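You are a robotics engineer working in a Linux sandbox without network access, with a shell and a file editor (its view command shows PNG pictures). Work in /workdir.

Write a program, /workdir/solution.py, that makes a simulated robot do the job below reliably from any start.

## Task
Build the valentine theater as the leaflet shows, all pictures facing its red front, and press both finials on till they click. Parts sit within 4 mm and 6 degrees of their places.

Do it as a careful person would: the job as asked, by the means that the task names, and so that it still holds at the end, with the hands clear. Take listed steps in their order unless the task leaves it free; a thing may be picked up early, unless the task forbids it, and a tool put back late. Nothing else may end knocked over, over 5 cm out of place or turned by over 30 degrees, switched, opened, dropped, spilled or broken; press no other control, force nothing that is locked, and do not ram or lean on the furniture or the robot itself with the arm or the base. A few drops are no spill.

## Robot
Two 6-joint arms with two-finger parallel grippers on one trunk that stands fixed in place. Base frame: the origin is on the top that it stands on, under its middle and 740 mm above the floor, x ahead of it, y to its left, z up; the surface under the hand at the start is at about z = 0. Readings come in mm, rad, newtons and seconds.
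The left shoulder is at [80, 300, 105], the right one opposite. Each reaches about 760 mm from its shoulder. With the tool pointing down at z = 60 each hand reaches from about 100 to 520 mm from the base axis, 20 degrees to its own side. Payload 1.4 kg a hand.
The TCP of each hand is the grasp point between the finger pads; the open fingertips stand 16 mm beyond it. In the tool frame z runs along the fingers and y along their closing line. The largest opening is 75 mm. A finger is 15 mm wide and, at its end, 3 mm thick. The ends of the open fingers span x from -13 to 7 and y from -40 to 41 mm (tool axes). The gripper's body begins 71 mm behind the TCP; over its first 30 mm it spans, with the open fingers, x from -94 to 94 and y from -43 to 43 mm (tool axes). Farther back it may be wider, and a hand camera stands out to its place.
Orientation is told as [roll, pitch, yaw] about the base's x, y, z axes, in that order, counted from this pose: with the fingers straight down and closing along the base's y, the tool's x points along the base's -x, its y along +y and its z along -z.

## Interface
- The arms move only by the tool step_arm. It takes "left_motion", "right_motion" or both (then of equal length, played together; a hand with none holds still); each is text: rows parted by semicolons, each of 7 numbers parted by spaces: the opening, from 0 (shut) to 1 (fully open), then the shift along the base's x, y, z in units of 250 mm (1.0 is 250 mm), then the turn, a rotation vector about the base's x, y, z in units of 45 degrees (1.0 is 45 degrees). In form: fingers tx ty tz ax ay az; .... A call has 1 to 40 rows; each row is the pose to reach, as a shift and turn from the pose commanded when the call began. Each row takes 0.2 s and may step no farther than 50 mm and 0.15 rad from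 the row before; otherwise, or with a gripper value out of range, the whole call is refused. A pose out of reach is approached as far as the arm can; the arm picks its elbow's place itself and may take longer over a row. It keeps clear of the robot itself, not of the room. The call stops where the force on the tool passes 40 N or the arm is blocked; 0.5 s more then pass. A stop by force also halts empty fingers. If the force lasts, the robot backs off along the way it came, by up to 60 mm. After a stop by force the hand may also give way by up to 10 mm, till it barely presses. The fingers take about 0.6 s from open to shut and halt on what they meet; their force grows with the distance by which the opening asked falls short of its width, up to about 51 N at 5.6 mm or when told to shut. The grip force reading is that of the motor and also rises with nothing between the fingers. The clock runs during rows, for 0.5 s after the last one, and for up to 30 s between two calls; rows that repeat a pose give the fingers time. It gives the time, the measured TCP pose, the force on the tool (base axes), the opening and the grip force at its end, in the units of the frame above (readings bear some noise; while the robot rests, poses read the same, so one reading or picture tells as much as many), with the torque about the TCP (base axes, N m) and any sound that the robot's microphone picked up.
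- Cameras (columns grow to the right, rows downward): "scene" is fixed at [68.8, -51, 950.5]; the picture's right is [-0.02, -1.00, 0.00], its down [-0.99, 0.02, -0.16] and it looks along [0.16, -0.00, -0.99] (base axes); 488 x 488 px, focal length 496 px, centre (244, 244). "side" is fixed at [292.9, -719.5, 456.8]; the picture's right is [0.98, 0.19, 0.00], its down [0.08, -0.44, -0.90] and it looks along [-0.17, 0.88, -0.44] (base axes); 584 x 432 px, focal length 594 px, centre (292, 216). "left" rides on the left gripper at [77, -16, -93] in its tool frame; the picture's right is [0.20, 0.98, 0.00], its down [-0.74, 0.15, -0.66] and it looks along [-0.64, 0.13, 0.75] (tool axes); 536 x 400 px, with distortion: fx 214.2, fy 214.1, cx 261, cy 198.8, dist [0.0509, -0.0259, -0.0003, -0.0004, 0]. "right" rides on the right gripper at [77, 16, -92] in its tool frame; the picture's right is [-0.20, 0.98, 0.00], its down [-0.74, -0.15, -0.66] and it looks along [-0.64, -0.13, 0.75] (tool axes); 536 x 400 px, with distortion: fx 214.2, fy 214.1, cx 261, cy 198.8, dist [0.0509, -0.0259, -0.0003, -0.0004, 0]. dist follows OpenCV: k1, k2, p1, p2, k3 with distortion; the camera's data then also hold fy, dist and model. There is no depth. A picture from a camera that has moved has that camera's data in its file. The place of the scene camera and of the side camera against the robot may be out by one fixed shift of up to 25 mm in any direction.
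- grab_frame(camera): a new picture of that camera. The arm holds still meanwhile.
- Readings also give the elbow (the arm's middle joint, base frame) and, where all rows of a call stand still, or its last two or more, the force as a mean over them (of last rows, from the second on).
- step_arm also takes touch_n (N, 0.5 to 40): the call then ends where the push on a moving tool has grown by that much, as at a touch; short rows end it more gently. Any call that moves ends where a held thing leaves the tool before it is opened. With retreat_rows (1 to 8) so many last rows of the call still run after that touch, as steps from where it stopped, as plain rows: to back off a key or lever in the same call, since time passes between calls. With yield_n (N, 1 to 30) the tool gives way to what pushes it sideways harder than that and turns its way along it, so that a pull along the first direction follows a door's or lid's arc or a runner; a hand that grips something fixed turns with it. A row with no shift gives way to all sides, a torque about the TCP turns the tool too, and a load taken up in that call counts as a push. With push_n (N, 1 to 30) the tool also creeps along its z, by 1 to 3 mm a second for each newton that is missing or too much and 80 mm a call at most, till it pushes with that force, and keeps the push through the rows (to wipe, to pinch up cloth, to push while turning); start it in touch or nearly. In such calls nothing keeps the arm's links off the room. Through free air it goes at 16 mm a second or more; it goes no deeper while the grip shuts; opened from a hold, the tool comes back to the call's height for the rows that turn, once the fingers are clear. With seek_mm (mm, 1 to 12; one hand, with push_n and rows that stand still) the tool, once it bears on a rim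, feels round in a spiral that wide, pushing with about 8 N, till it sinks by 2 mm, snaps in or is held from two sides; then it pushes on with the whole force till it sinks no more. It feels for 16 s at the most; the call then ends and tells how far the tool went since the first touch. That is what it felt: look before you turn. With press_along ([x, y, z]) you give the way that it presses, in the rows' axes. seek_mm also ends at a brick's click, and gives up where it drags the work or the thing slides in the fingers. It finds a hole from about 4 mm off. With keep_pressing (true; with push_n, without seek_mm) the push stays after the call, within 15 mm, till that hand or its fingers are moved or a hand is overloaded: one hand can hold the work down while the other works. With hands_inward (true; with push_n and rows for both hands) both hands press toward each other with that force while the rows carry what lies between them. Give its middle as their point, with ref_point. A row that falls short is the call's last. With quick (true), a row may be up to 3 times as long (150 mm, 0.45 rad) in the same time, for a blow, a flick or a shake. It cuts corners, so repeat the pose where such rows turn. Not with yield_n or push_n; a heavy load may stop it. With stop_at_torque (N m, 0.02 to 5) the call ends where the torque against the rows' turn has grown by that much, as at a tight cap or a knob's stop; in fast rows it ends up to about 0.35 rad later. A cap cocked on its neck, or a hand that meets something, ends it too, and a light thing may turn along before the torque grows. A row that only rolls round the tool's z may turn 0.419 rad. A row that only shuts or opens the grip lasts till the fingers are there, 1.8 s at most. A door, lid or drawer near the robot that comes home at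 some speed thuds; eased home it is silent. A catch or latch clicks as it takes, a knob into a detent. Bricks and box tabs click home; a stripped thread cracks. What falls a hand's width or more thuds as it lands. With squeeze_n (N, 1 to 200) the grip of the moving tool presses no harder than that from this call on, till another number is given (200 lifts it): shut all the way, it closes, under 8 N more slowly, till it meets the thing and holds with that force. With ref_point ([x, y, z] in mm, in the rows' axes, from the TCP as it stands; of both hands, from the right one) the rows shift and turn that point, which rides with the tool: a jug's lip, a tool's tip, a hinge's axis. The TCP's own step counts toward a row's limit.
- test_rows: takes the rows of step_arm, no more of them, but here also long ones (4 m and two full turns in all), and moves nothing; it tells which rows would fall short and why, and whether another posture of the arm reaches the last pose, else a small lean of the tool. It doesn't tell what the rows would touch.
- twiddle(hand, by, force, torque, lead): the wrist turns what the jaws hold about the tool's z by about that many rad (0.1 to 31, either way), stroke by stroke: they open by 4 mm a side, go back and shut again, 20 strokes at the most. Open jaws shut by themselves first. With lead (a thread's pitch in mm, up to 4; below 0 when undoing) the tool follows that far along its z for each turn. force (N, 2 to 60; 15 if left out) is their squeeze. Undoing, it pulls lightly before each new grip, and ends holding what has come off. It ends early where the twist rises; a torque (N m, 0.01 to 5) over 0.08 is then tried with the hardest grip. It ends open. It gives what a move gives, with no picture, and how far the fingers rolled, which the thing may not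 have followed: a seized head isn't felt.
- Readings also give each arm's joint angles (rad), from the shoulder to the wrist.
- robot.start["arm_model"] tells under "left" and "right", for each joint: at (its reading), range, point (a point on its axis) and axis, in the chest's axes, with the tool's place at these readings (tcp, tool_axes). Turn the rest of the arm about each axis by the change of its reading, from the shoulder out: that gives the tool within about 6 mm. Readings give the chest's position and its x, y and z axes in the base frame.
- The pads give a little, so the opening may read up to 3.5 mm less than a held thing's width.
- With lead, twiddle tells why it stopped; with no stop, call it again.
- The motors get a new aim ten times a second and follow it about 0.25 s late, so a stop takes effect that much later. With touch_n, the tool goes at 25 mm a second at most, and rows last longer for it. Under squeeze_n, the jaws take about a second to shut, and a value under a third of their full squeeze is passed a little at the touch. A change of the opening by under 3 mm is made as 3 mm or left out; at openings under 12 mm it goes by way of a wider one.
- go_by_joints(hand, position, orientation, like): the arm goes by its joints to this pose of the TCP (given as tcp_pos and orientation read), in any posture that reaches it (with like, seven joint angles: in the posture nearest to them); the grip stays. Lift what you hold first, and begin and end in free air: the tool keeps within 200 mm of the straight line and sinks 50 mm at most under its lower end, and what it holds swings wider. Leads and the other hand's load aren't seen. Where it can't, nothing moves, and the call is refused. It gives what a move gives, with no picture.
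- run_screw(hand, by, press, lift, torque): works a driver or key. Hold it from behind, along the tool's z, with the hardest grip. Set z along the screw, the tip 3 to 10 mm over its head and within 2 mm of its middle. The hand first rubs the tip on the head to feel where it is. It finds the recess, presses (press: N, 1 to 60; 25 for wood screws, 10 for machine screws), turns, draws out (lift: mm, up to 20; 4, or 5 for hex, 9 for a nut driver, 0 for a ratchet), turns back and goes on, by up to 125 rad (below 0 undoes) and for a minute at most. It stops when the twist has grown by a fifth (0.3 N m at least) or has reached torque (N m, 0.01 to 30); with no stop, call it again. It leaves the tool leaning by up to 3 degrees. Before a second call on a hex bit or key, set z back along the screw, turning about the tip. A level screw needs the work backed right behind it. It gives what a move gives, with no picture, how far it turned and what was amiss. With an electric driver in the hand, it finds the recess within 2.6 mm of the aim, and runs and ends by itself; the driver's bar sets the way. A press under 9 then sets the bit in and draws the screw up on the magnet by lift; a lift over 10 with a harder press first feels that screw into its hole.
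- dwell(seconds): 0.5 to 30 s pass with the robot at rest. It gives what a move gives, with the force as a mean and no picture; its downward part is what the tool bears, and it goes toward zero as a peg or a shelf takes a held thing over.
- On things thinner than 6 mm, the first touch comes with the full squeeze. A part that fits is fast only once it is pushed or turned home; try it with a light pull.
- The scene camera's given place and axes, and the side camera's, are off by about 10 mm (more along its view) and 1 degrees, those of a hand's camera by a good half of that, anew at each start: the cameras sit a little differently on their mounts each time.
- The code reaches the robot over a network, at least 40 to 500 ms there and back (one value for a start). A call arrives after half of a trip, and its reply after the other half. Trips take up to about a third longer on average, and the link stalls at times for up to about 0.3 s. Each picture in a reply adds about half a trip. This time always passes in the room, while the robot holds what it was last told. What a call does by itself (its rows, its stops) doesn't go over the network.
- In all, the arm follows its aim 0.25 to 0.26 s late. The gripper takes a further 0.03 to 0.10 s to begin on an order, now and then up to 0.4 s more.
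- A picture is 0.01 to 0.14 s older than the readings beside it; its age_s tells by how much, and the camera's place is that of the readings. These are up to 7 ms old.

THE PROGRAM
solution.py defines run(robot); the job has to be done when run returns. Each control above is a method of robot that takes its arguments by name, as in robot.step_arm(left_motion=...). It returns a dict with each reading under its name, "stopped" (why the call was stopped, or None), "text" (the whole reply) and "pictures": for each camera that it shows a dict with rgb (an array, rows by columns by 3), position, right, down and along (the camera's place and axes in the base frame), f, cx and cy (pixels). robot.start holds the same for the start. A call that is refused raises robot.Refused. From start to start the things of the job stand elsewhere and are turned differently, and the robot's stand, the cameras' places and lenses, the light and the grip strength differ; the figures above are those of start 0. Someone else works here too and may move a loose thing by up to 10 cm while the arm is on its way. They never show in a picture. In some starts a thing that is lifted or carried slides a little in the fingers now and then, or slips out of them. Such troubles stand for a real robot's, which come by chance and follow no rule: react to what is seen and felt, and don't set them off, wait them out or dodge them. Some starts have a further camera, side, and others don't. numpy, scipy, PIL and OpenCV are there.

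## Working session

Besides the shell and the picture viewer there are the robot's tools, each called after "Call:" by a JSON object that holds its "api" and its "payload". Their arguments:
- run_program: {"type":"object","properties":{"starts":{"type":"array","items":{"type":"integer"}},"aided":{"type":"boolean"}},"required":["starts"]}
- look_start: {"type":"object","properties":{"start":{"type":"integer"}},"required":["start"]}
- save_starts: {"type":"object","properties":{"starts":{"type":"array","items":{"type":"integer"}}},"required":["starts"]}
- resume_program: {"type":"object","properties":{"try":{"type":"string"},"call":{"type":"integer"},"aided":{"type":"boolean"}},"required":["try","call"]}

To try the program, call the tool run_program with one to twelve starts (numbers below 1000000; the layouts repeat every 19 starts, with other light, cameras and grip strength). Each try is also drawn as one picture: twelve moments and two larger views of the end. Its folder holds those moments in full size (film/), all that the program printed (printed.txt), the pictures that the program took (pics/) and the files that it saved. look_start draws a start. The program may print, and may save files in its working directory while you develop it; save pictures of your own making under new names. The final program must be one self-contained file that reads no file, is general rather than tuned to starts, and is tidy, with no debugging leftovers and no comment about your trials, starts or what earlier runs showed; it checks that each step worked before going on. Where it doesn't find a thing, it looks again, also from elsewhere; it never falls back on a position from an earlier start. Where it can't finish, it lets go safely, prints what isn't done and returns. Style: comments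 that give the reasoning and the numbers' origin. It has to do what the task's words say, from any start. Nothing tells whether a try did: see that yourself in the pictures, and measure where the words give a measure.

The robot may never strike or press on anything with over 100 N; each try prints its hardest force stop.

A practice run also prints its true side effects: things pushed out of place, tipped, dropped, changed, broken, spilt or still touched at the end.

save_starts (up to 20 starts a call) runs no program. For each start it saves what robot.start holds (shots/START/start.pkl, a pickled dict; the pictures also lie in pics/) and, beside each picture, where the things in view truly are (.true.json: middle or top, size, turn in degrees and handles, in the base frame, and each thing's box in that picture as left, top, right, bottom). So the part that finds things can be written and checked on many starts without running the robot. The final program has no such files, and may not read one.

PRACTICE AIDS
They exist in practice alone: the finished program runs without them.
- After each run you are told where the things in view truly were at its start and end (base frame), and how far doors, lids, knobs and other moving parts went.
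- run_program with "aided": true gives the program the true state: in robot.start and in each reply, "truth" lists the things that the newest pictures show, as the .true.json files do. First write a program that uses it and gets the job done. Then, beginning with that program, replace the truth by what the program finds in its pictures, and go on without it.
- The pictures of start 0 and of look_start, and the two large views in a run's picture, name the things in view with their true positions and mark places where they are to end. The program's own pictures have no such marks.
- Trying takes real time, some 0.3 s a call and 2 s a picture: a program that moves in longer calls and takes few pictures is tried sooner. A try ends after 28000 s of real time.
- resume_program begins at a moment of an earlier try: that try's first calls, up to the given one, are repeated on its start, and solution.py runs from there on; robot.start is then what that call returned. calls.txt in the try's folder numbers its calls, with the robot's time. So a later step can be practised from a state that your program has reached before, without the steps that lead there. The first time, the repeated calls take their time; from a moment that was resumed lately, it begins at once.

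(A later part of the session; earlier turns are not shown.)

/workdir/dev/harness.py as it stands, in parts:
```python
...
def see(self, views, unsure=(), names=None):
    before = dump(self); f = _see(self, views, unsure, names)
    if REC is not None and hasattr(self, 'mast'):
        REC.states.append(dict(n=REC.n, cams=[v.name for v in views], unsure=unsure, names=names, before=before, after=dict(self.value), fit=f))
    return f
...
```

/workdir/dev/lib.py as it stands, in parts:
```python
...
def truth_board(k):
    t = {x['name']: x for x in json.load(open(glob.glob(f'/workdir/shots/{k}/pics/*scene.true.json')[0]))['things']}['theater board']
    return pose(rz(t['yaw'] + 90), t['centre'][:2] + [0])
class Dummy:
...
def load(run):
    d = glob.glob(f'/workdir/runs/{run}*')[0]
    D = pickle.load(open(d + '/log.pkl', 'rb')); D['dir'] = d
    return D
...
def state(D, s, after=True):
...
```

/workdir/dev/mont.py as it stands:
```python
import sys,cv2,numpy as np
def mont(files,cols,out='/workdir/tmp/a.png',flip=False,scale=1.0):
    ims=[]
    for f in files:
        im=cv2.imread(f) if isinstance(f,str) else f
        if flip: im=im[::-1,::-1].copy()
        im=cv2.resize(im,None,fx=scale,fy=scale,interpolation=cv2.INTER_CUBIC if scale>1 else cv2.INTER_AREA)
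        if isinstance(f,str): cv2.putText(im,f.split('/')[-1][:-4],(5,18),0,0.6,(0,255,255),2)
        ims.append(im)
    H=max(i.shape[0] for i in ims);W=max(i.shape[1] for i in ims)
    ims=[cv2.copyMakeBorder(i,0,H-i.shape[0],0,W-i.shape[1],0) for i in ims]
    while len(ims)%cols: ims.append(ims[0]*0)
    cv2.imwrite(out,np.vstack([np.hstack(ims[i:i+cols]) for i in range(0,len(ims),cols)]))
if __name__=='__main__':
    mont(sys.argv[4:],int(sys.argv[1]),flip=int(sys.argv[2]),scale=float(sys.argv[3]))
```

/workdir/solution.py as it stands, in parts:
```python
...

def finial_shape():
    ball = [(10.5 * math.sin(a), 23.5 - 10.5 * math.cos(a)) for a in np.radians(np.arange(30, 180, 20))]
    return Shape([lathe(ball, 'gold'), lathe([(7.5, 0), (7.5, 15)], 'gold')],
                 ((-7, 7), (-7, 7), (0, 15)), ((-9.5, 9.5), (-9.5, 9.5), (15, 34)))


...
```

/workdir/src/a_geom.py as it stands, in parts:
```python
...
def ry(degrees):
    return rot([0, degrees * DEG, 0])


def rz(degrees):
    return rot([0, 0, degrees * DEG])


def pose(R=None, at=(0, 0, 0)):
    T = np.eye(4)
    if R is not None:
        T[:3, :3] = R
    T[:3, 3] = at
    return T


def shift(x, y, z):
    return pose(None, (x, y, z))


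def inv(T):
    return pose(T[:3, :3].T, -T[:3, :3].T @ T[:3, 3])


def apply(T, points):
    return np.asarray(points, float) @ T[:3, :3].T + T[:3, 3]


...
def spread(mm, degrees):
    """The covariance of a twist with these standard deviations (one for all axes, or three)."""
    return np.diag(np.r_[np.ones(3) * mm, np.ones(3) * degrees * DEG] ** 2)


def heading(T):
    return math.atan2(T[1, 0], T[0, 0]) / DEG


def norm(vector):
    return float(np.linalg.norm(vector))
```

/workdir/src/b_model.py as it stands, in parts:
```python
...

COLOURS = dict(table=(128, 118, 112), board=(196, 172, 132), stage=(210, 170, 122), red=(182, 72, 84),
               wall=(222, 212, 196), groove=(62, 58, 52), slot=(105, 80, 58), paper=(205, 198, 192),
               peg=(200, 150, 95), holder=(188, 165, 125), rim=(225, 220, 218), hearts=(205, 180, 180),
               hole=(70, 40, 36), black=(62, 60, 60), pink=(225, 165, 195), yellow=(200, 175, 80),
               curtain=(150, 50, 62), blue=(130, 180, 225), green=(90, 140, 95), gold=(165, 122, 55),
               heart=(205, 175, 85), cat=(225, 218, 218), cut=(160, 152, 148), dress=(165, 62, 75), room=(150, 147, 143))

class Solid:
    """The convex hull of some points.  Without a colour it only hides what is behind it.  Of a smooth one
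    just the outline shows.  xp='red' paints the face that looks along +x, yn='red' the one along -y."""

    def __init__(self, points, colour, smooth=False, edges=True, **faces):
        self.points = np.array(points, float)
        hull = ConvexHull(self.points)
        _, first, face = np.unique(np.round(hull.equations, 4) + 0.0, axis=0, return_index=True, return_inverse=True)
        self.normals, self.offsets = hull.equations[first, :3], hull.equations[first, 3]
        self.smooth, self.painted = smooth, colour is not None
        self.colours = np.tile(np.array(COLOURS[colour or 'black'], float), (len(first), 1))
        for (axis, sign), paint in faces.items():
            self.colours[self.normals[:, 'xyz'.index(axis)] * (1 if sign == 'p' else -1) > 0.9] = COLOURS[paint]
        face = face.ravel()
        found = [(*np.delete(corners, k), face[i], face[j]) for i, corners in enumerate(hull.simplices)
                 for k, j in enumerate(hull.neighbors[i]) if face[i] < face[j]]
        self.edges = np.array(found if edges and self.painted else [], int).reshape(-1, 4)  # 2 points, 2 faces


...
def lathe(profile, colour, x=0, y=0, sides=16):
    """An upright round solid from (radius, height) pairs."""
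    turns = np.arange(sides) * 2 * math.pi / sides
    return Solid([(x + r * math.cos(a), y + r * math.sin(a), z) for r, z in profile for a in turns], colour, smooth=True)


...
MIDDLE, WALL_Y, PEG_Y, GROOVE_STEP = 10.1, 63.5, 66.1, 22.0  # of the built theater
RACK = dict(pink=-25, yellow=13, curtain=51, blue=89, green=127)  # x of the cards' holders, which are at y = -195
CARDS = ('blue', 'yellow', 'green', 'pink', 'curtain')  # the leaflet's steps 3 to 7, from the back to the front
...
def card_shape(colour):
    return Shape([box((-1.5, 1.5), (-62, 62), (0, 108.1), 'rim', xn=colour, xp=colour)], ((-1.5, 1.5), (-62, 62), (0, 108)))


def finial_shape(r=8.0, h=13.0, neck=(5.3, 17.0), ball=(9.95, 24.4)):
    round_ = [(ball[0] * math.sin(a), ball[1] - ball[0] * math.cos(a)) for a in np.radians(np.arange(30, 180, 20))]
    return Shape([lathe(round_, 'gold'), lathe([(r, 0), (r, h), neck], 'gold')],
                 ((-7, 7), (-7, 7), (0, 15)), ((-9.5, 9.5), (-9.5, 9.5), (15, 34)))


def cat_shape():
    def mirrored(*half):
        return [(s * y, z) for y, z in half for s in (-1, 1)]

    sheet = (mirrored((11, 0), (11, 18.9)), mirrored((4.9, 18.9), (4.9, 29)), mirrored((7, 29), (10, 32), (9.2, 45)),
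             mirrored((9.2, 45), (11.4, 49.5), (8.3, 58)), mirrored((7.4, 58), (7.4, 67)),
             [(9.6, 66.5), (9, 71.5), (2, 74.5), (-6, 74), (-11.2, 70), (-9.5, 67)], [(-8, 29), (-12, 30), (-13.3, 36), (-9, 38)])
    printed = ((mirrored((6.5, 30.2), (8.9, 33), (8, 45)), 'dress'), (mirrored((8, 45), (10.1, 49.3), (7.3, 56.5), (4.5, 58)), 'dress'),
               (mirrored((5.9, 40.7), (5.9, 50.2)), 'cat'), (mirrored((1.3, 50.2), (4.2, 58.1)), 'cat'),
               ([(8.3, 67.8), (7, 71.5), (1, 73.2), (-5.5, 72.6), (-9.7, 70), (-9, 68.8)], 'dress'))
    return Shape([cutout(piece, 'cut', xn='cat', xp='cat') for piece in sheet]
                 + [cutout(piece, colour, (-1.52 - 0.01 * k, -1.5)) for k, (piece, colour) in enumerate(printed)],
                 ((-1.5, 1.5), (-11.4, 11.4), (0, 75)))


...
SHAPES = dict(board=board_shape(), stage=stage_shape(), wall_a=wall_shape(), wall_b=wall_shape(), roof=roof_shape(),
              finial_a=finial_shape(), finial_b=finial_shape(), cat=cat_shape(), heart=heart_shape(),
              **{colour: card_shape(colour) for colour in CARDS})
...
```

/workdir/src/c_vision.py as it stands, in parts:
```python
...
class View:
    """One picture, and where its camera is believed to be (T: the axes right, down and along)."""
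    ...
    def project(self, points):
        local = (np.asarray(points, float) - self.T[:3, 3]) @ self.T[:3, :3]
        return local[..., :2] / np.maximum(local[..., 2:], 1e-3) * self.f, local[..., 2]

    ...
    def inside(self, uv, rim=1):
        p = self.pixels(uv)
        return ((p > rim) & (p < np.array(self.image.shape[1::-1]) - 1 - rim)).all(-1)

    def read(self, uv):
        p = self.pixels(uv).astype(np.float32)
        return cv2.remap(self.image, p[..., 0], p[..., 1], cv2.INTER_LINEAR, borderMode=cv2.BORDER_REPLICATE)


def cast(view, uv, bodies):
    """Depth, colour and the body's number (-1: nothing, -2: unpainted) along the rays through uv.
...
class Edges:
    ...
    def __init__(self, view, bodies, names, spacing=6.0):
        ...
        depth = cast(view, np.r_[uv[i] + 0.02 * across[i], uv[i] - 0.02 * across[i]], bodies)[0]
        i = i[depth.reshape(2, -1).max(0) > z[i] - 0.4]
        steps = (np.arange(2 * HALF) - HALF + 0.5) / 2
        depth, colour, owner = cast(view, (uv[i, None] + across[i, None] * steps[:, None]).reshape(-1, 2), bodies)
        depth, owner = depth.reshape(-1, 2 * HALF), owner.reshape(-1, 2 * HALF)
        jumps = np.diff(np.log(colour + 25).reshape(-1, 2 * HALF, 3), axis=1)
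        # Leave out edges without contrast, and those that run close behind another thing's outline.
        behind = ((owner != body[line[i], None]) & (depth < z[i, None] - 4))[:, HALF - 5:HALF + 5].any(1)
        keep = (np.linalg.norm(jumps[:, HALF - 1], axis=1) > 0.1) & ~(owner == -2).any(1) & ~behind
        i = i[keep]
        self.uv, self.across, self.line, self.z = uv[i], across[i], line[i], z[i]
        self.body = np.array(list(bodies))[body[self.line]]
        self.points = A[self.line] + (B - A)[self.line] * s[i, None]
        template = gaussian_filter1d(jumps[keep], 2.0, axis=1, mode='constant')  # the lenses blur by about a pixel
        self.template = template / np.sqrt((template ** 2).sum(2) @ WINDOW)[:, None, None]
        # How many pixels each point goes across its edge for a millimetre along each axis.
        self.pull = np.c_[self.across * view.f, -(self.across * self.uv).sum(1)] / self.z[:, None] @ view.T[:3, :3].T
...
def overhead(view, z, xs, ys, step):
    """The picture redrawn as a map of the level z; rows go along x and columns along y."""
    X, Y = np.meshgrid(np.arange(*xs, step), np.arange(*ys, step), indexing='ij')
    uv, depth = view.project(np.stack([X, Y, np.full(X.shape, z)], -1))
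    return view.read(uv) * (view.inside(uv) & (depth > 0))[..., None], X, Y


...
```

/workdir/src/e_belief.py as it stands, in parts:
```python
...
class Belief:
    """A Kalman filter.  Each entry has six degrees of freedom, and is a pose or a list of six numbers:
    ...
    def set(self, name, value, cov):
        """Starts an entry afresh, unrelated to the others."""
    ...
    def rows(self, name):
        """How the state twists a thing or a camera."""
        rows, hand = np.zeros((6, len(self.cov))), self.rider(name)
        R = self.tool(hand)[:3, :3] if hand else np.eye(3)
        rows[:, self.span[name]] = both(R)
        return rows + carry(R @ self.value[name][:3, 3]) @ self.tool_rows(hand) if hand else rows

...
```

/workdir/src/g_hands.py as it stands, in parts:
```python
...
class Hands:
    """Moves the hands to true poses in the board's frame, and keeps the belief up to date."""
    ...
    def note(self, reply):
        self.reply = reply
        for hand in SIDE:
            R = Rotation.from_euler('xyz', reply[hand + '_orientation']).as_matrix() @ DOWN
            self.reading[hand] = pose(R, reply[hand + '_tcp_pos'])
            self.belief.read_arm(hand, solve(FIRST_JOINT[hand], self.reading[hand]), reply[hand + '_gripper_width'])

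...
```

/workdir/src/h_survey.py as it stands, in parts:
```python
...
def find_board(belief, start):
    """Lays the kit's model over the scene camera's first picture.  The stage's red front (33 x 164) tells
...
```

View /workdir/tmp/a.png

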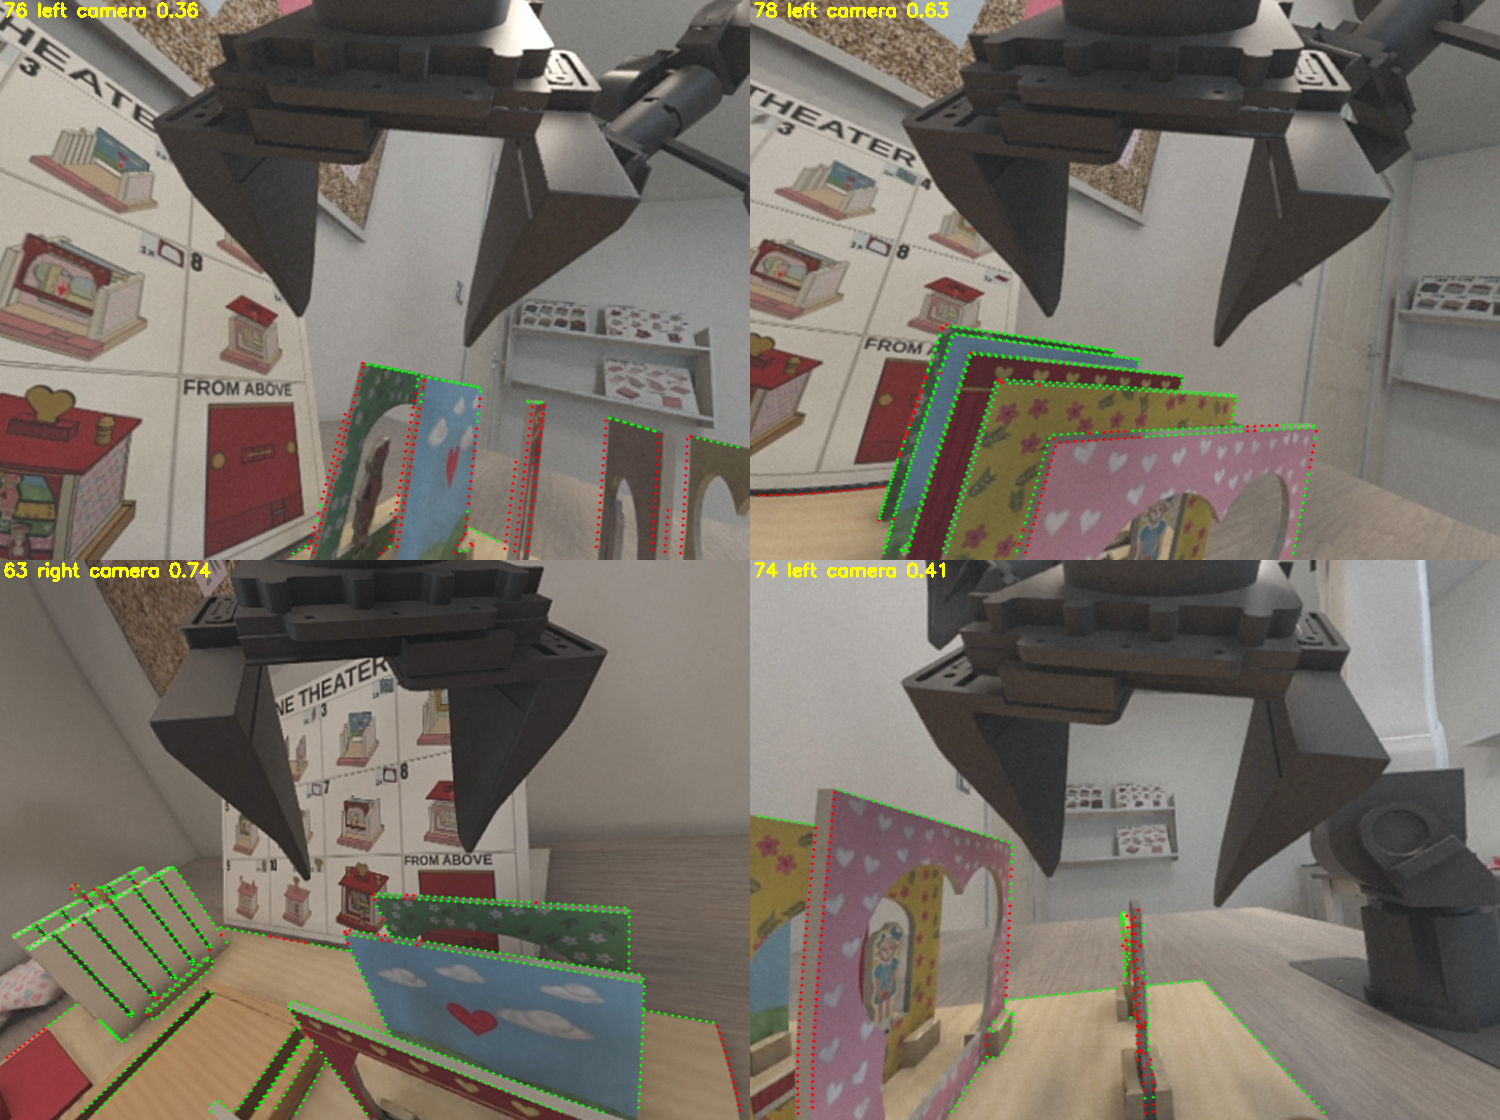

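```bash
cd /workdir && python3 - <<'E'
p='/workdir/src/b_model.py'; s=open(p).read()
s=s.replace("'rim', xn=colour, xp=colour)","'rim', xn=colour, xp='back')").replace("rim=(225, 220, 218),","rim=(215, 208, 198), back=(170, 140, 105),")
s=s.replace("'cut', xn='cat', xp='cat')","'cut', xn='cat', xp='back')")
open(p,'w').write(s)
E
cat > dev/colours.py <<'E'
exec(open('/workdir/dev/lib.py').read())
from collections import defaultdict
def stats(pairs):
    acc=defaultdict(list)
    names=list(COLOURS); C=np.array([COLOURS[n] for n in names],float)
    for b,v in pairs:
        v.T=b.pose(v.name); H,W=v.image.shape[:2]
        U,V=np.meshgrid(np.arange(-W/2+10,W/2-10,2.),np.arange(-H/2+10,H/2-10,2.)); uv=np.c_[U.ravel(),V.ravel()]
        bodies=b.bodies(v.name); d,c,o=cast(v,uv,bodies); real=v.read(uv.reshape(U.shape+(2,))).reshape(-1,3)*128
        c2=c.reshape(U.shape+(3,)); flat=(cv2.dilate(c2,np.ones((3,3)))==cv2.erode(c2,np.ones((3,3)))).all(-1).ravel()&(o!=-2)&v.inside(uv,3)
        keys,idx=np.unique(np.round(c[flat],3),axis=0,return_inverse=True); r=real[flat]; rows={}
        for k,key in enumerate(keys):
            if (idx==k).sum()<4: continue
            sc=key/C; j=np.argmin(sc.std(1)); nz=(sc[j].mean()-0.7)/0.3
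            rows.setdefault((names[j],int(round(nz))),[]).append(r[idx==k])
        if ('board',1) not in rows or sum(map(len,rows['board',1]))<300: continue
        ref=np.median(np.concatenate(rows['board',1]),0)/COLOURS['board']
        for key,x in rows.items(): acc[key].append(np.median(np.concatenate(x),0)/ref/(1 if key[0]=='room' else 0.7+0.3*key[1]))
    for key in sorted(acc):
        a=np.array(acc[key]); print(key,len(a),np.median(a,0).round(),COLOURS[key[0]],'spread %.2f'%(np.log(a).mean(1).std()))
if __name__=='__main__':
    pairs=[]
    for run in sys.argv[1:]:
        if run.startswith('004'):
            L=pickle.load(open(f'/workdir/runs/{run}/log.pkl','rb')); st=L[0][2]
            b=Belief(); H=Hands(Dummy(st),b); find_board(b,st); b.set('roof',shift(-88,200,6),spread((3,3,.3),(.2,.2,1)))
            for i,(name,kw,r) in enumerate(L[1:],1):
                if name=='step_arm': H.note(r); continue
                cam=kw['camera']
                if cam=='scene': continue
                v=View(cam+' camera',r['pictures'][cam])
                if i<34: b.see([v],names=[f'{cam} finger 1',f'{cam} finger -1']); continue
                if i%4==1: b.see([v]); pairs.append((copy.deepcopy(b),v))
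        else:
            D=load(run)
            for s in D['states'][8::int(os.environ.get('EV',1))]:
                b,vs=state(D,s); pairs+=[(b,v) for v in vs]
    stats(pairs)
E
python3 dev/colours.py 005_start8 004_start12 004_start3
```

```text
('back', 0) 7 [181. 160. 137.] (170, 140, 105) spread 0.25
('black', -1) 61 [163. 153. 138.] (62, 60, 60) spread 0.08
('black', 0) 97 [94. 91. 84.] (62, 60, 60) spread 0.12
('blue', 0) 67 [152. 191. 210.] (130, 180, 225) spread 0.10
('board', 0) 6 [156. 140. 115.] (196, 172, 132) spread 0.15
('board', 1) 97 [196. 172. 132.] (196, 172, 132) spread 0.00
('cat', 0) 22 [208. 190. 172.] (225, 218, 218) spread 0.11
('curtain', 0) 68 [158.  86.  86.] (150, 50, 62) spread 0.27
('cut', 0) 5 [153. 141. 125.] (160, 152, 148) spread 0.17
('cut', 1) 1 [192. 180. 158.] (160, 152, 148) spread 0.00
('dress', 0) 19 [176.  87.  96.] (165, 62, 75) spread 0.10
('green', 0) 64 [117. 143. 110.] (90, 140, 95) spread 0.12
('groove', 0) 9 [121. 109.  93.] (62, 58, 52) spread 0.10
('heart', 0) 21 [227. 192. 113.] (205, 175, 85) spread 0.10
('heart', 1) 1 [227. 197. 107.] (205, 175, 85) spread 0.00
('hearts', 0) 2 [227. 199. 186.] (205, 180, 180) spread 0.07
('holder', 0) 83 [172. 146. 110.] (188, 165, 125) spread 0.16
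('holder', 1) 65 [174. 154. 120.] (188, 165, 125) spread 0.13
('hole', 0) 6 [92. 65. 61.] (70, 40, 36) spread 0.13
('paper', 1) 92 [210. 201. 180.] (205, 198, 192) spread 0.08
('pink', 0) 67 [237. 194. 179.] (225, 165, 195) spread 0.11
('red', 0) 43 [158.  83.  79.] (182, 72, 84) spread 0.12
('red', 1) 65 [176.  76.  77.] (182, 72, 84) spread 0.11
('rim', 0) 17 [197. 186. 169.] (215, 208, 198) spread 0.11
('rim', 1) 10 [193. 186. 167.] (215, 208, 198) spread 0.21
('room', 1) 96 [170. 163. 146.] (150, 147, 143) spread 0.11
('slot', 0) 75 [123.  93.  70.] (105, 80, 58) spread 0.10
('slot', 1) 66 [129. 102.  73.] (105, 80, 58) spread 0.16
('stage', 0) 39 [168. 132.  96.] (210, 170, 122) spread 0.11
('stage', 1) 89 [205. 164. 116.] (210, 170, 122) spread 0.11
('table', 1) 89 [159. 148. 131.] (128, 118, 112) spread 0.11
('wall', 0) 73 [251. 229. 194.] (222, 212, 196) spread 0.08
('wall', 1) 14 [248. 233. 200.] (222, 212, 196) spread 0.08
('yellow', 0) 75 [217. 189. 107.] (200, 175, 80) spread 0.11
```

```bash
cd /workdir && python3 - <<'E'
p='/workdir/src/b_model.py'; s=open(p).read()
a=s.index("COLOURS = dict("); b=s.index("class Solid")
s=s[:a]+'''COLOURS = dict(table=(158, 147, 130), room=(165, 158, 143), paper=(210, 201, 180), black=(80, 77, 73),
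               board=(196, 172, 132), holder=(178, 155, 118), stage=(200, 160, 114), slot=(122, 94, 70),
               red=(172, 77, 78), hole=(85, 58, 54), wall=(248, 229, 196), hearts=(227, 199, 186),
               groove=(95, 86, 75), peg=(215, 160, 100), gold=(175, 128, 58), heart=(227, 193, 112),
               rim=(200, 188, 170), back=(175, 150, 122), pink=(235, 188, 180), yellow=(215, 188, 105),
               curtain=(155, 72, 74), blue=(150, 190, 212), green=(112, 143, 108),
               cat=(218, 202, 185), cut=(160, 148, 132), dress=(172, 80, 90))


'''+s[b:]
s=s.replace("def finial_shape(r=8.0, h=13.0, neck=(5.3, 17.0), ball=(9.95, 24.4)):","def finial_shape():")
s=s.replace("round_ = [(ball[0] * math.sin(a), ball[1] - ball[0] * math.cos(a)) for","ball = [(9.95 * math.sin(a), BALL_Z - 9.95 * math.cos(a)) for")
s=s.replace("lathe(round_, 'gold'), lathe([(r, 0), (r, h), neck], 'gold')]","lathe(ball, 'gold'), lathe([(8, 0), (8, 13), (5.3, 17)], 'gold')]")
s=s.replace("RACK = dict(","BALL_Z = 24.4  # the middle of a finial's ball\nRACK = dict(")
open(p,'w').write(s)
p='/workdir/src/c_vision.py'; s=open(p).read()
s=s.replace("axis=1) > 0.1) & ~(owner","axis=1) > 0.13) & ~(owner")
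s+='''

def hue(rgb):
    """What is left of a colour without its brightness."""
    logs = np.log(np.asarray(rgb, np.float32) + 12)
    return logs - logs.mean(-1, keepdims=True)


def locate(views, bodies, solids, colour, rests, middle, radius, step):
    """Where within radius of middle a loose thing lies, told by its colour: the pose that covers most of that
    colour and least of the bare ground, and how much of it is so covered (-1 to 1).  rests are the poses it can
    lie in; bodies(camera) gives all else, which may hide it or have its colour."""
    z = apply(rests[0], np.concatenate([solid.points for solid in solids]))[:, 2].mean()
    rim = int(max(np.abs(solid.points).max() for solid in solids) * 1.7 / step) + 2
    n = int(radius / step) + rim
    scores = np.zeros((len(rests), 2 * n + 1, 2 * n + 1), np.float32)
    for view in views:
        image, X, Y = overhead(view, z, *[(c - n * step, c + (n + 0.5) * step) for c in middle[:2]], step)
        others = bodies(view.name)
        _, expected, owner = cast(view, view.project(np.c_[X.ravel(), Y.ravel(), np.full(X.size, z)])[0], others)
        ground = np.isin(owner, [k for k, name in enumerate(others) if name in ('board', 'room')]).reshape(X.shape) & image.any(-1)
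        if ground.sum() < 100:
            continue
        expected = hue(expected).reshape(image.shape)
        change, wanted = hue(128 * image) - expected, hue(COLOURS[colour]) - expected
        change -= np.median(change[ground], axis=0)  # the camera's colour cast
        share = (change * wanted).sum(-1) / np.maximum((wanted ** 2).sum(-1), 1e-3)
        astray = np.linalg.norm(change - share[..., None] * wanted, axis=-1) > 0.2
        evidence = (np.clip(3 * share - 1.1, -1, 1) * ~astray * ground).astype(np.float32)
        eye = view.T[:3, 3] - (*middle[:2], 0)
        for k, rest in enumerate(rests):
            outline = np.zeros((2 * rim + 1,) * 2, np.float32)
            for solid in solids:
                rays = apply(rest, solid.points) - eye
                flat = (eye[:2] + rays[:, :2] * (z - eye[2]) / np.minimum(rays[:, 2:], -1)) / step + rim
                cv2.fillConvexPoly(outline, cv2.convexHull(np.rint(16 * flat[:, ::-1]).astype(np.int32)), 1, shift=4)
            area = outline.sum() if k == 0 else area
            scores[k] += cv2.filter2D(evidence, -1, outline, borderType=cv2.BORDER_CONSTANT) / area / len(views)
    scores = scores[:, rim:-rim, rim:-rim]
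    k, i, j = np.unravel_index(scores.argmax(), scores.shape)
    return shift(middle[0] + (i + rim - n) * step, middle[1] + (j + rim - n) * step, 0) @ rests[k], float(scores.max())
'''
open(p,'w').write(s)
E
cat > dev/t17.py <<'E'
exec(open('/workdir/dev/lib.py').read())
FR=[shift(0,0,6)]+[pose(rz(a)@ry(84.4),(0,0,6+9.6))@shift(0,0,-17) for a in range(0,360,15)]
RR=[pose(rz(a),(0,0,6)) for a in range(-90,90,4)]
for k in range(19):
    st=pickle.load(open(f'/workdir/shots/{k}/start.pkl','rb'))
    b=Belief(); H=Hands(Dummy(st),b); o=find_board(b,st); TB=truth_board(k)
    tr=json.load(open(glob.glob(f'/workdir/shots/{k}/pics/*scene.true.json')[0]))['things']
    v=View('scene camera',st['pictures']['scene']); v.T=b.pose(v.name); t=time.time()
    T,s=locate([v],b.bodies,SHAPES['roof'].solids,'red',RR,(-88,200),170,3); b.set('roof',T,spread((3,3,2),(1,1,3)))
    x=[x for x in tr if 'roof' in x['name']][0]
    print(k,'roof %.2f'%s,(T[:3,3]-apply(inv(TB),x['centre']))[:2],round((heading(TB@T)-x['yaw'])%180-90),end=' | ')
    fin=[apply(inv(TB),x['centre']).tolist()+[x['tilt']] for x in tr if 'finial' in x['name']]
    for name in ('finial_a','finial_b'):
        T,s=locate([v],b.bodies,SHAPES[name].solids,'gold',FR,(-100,-125),150,2); b.set(name,T,spread(3,5))
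        c=apply(T,(0,0,17)); x=min(fin,key=lambda x:norm(c-x[:3]))
        print('%.2f'%s,(c-x[:3]).round(),'lying' if T[2,2]<0.5 else 'up',x[3],end=' | ')
    print('%.1fs'%(time.time()-t))
E
python3 dev/t17.py
```

```text
0 roof 0.88 [0. 0.] 2 | 0.30 [-3. -5.  7.] up 84 | 0.30 [ 0. -1. -0.] lying 83 | 0.4s
1 roof 0.83 [-2.  2.] 0 | 0.32 [ 1.  0. -0.] lying 83 | 0.19 [1. 0. 0.] up 0 | 0.4s
2 roof 0.78 [ 2.83 -0.54] 0 | 0.24 [2. 0. 0.] up 0 | 0.09 [1. 1. 0.] up 0 | 0.4s
3 roof 0.81 [0. 0.] 2 | 0.19 [1. 0. 0.] up 0 | 0.09 [1. 0. 0.] up 0 | 0.4s
4 roof 0.46 [-3.  0.] 2 | 0.30 [ 0.  0. -0.] lying 83 | 0.14 [1. 0. 0.] up 0 | 0.4s
5 roof 0.58 [0. 3.] 2 | 0.21 [1. 0. 0.] up 0 | 0.08 [1. 0. 0.] up 0 | 0.4s
6 roof 0.85 [0. 0.] 2 | 0.29 [-1. -1. -0.] lying 83 | 0.10 [-1.  0.  0.] up 0 | 0.4s
7 roof 0.84 [0. 2.] -2 | 0.41 [ 1. -2. -0.] lying 83 | 0.14 [1. 0. 0.] up 0 | 0.3s
8 roof 0.83 [0. 0.] -2 | 0.10 [1. 0. 0.] up 0 | 0.00 [ 41. 163.  -0.] lying 83 | 0.4s
9 roof 0.88 [0. 0.] -2 | 0.39 [ 1.  0. -0.] lying 83 | 0.02 [1. 0. 0.] up 0 | 0.3s
10 roof 0.63 [0. 3.] 2 | 0.14 [1. 0. 0.] up 0 | 0.11 [ 0.  1. -0.] lying 83 | 0.4s
11 roof 0.85 [0. 0.] -2 | 0.26 [1. 0. 0.] up 0 | 0.14 [1. 0. 0.] up 0 | 0.4s
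12 roof 0.88 [0. 0.] -2 | 0.19 [-1.  0.  0.] up 0 | 0.06 [1. 0. 0.] up 0 | 0.3s
13 roof 0.86 [0. 0.] -2 | 0.23 [-1.  0.  0.] up 0 | 0.15 [1. 0. 0.] up 0 | 0.4s
14 roof 0.82 [0. 3.] -2 | 0.28 [1. 0. 0.] up 0 | 0.16 [1. 0. 0.] up 0 | 0.4s
15 roof 0.90 [0. 0.] 2 | 0.29 [1. 0. 0.] up 0 | 0.20 [1. 0. 0.] up 0 | 0.4s
16 roof 0.88 [0. 0.] -2 | 0.28 [-1.  0.  0.] up 0 | 0.18 [1. 0. 0.] up 0 | 0.3s
17 roof 0.81 [0. 0.] -2 | 0.19 [1. 0. 0.] up 0 | 0.09 [ 1. -2.  0.] up 0 | 0.4s
18 roof 0.89 [0. 0.] -2 | 0.25 [1. 0. 0.] up 0 | 0.16 [1. 0. 0.] up 0 | 0.3s
```

```bash
cd /workdir && cat > dev/t18.py <<'E'
exec(open('/workdir/dev/lib.py').read())
ims=[]
for k in (0,8,9,2,12,5):
    st=pickle.load(open(f'/workdir/shots/{k}/start.pkl','rb'))
    b=Belief(); H=Hands(Dummy(st),b); o=find_board(b,st)
    v=View('scene camera',st['pictures']['scene']); v.T=b.pose(v.name)
    im,X,Y=overhead(v,23,(-170,-30),(-190,-70),0.6); h=hue(128*im); h-=np.median(h,axis=(0,1))
    w=hue(COLOURS['gold'])-hue(COLOURS['board']); sh=h@w/(w@w)
    i=sh>0.4; print(k,w,np.median(h[i],0),np.percentile(sh[i],(50,90)))
    ims+=[np.vstack([np.clip(im[:,:,::-1]*128,0,255).astype(np.uint8),np.repeat(np.clip(sh*200+50,0,255).astype(np.uint8)[...,None],3,2)])]
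mont(ims,6)
E
python3 dev/t18.py
```

```text
0 [ 0.26  0.09 -0.35] [ 0.17  0.06 -0.23] [0.64 0.83]
8 [ 0.26  0.09 -0.35] [ 0.17  0.05 -0.21] [0.6  0.78]
9 [ 0.26  0.09 -0.35] [ 0.17  0.05 -0.22] [0.62 0.75]
2 [ 0.26  0.09 -0.35] [ 0.19  0.06 -0.24] [0.68 0.9 ]
12 [ 0.26  0.09 -0.35] [ 0.17  0.05 -0.22] [0.62 0.75]
5 [ 0.26  0.09 -0.35] [ 0.18  0.05 -0.24] [0.67 0.85]
```

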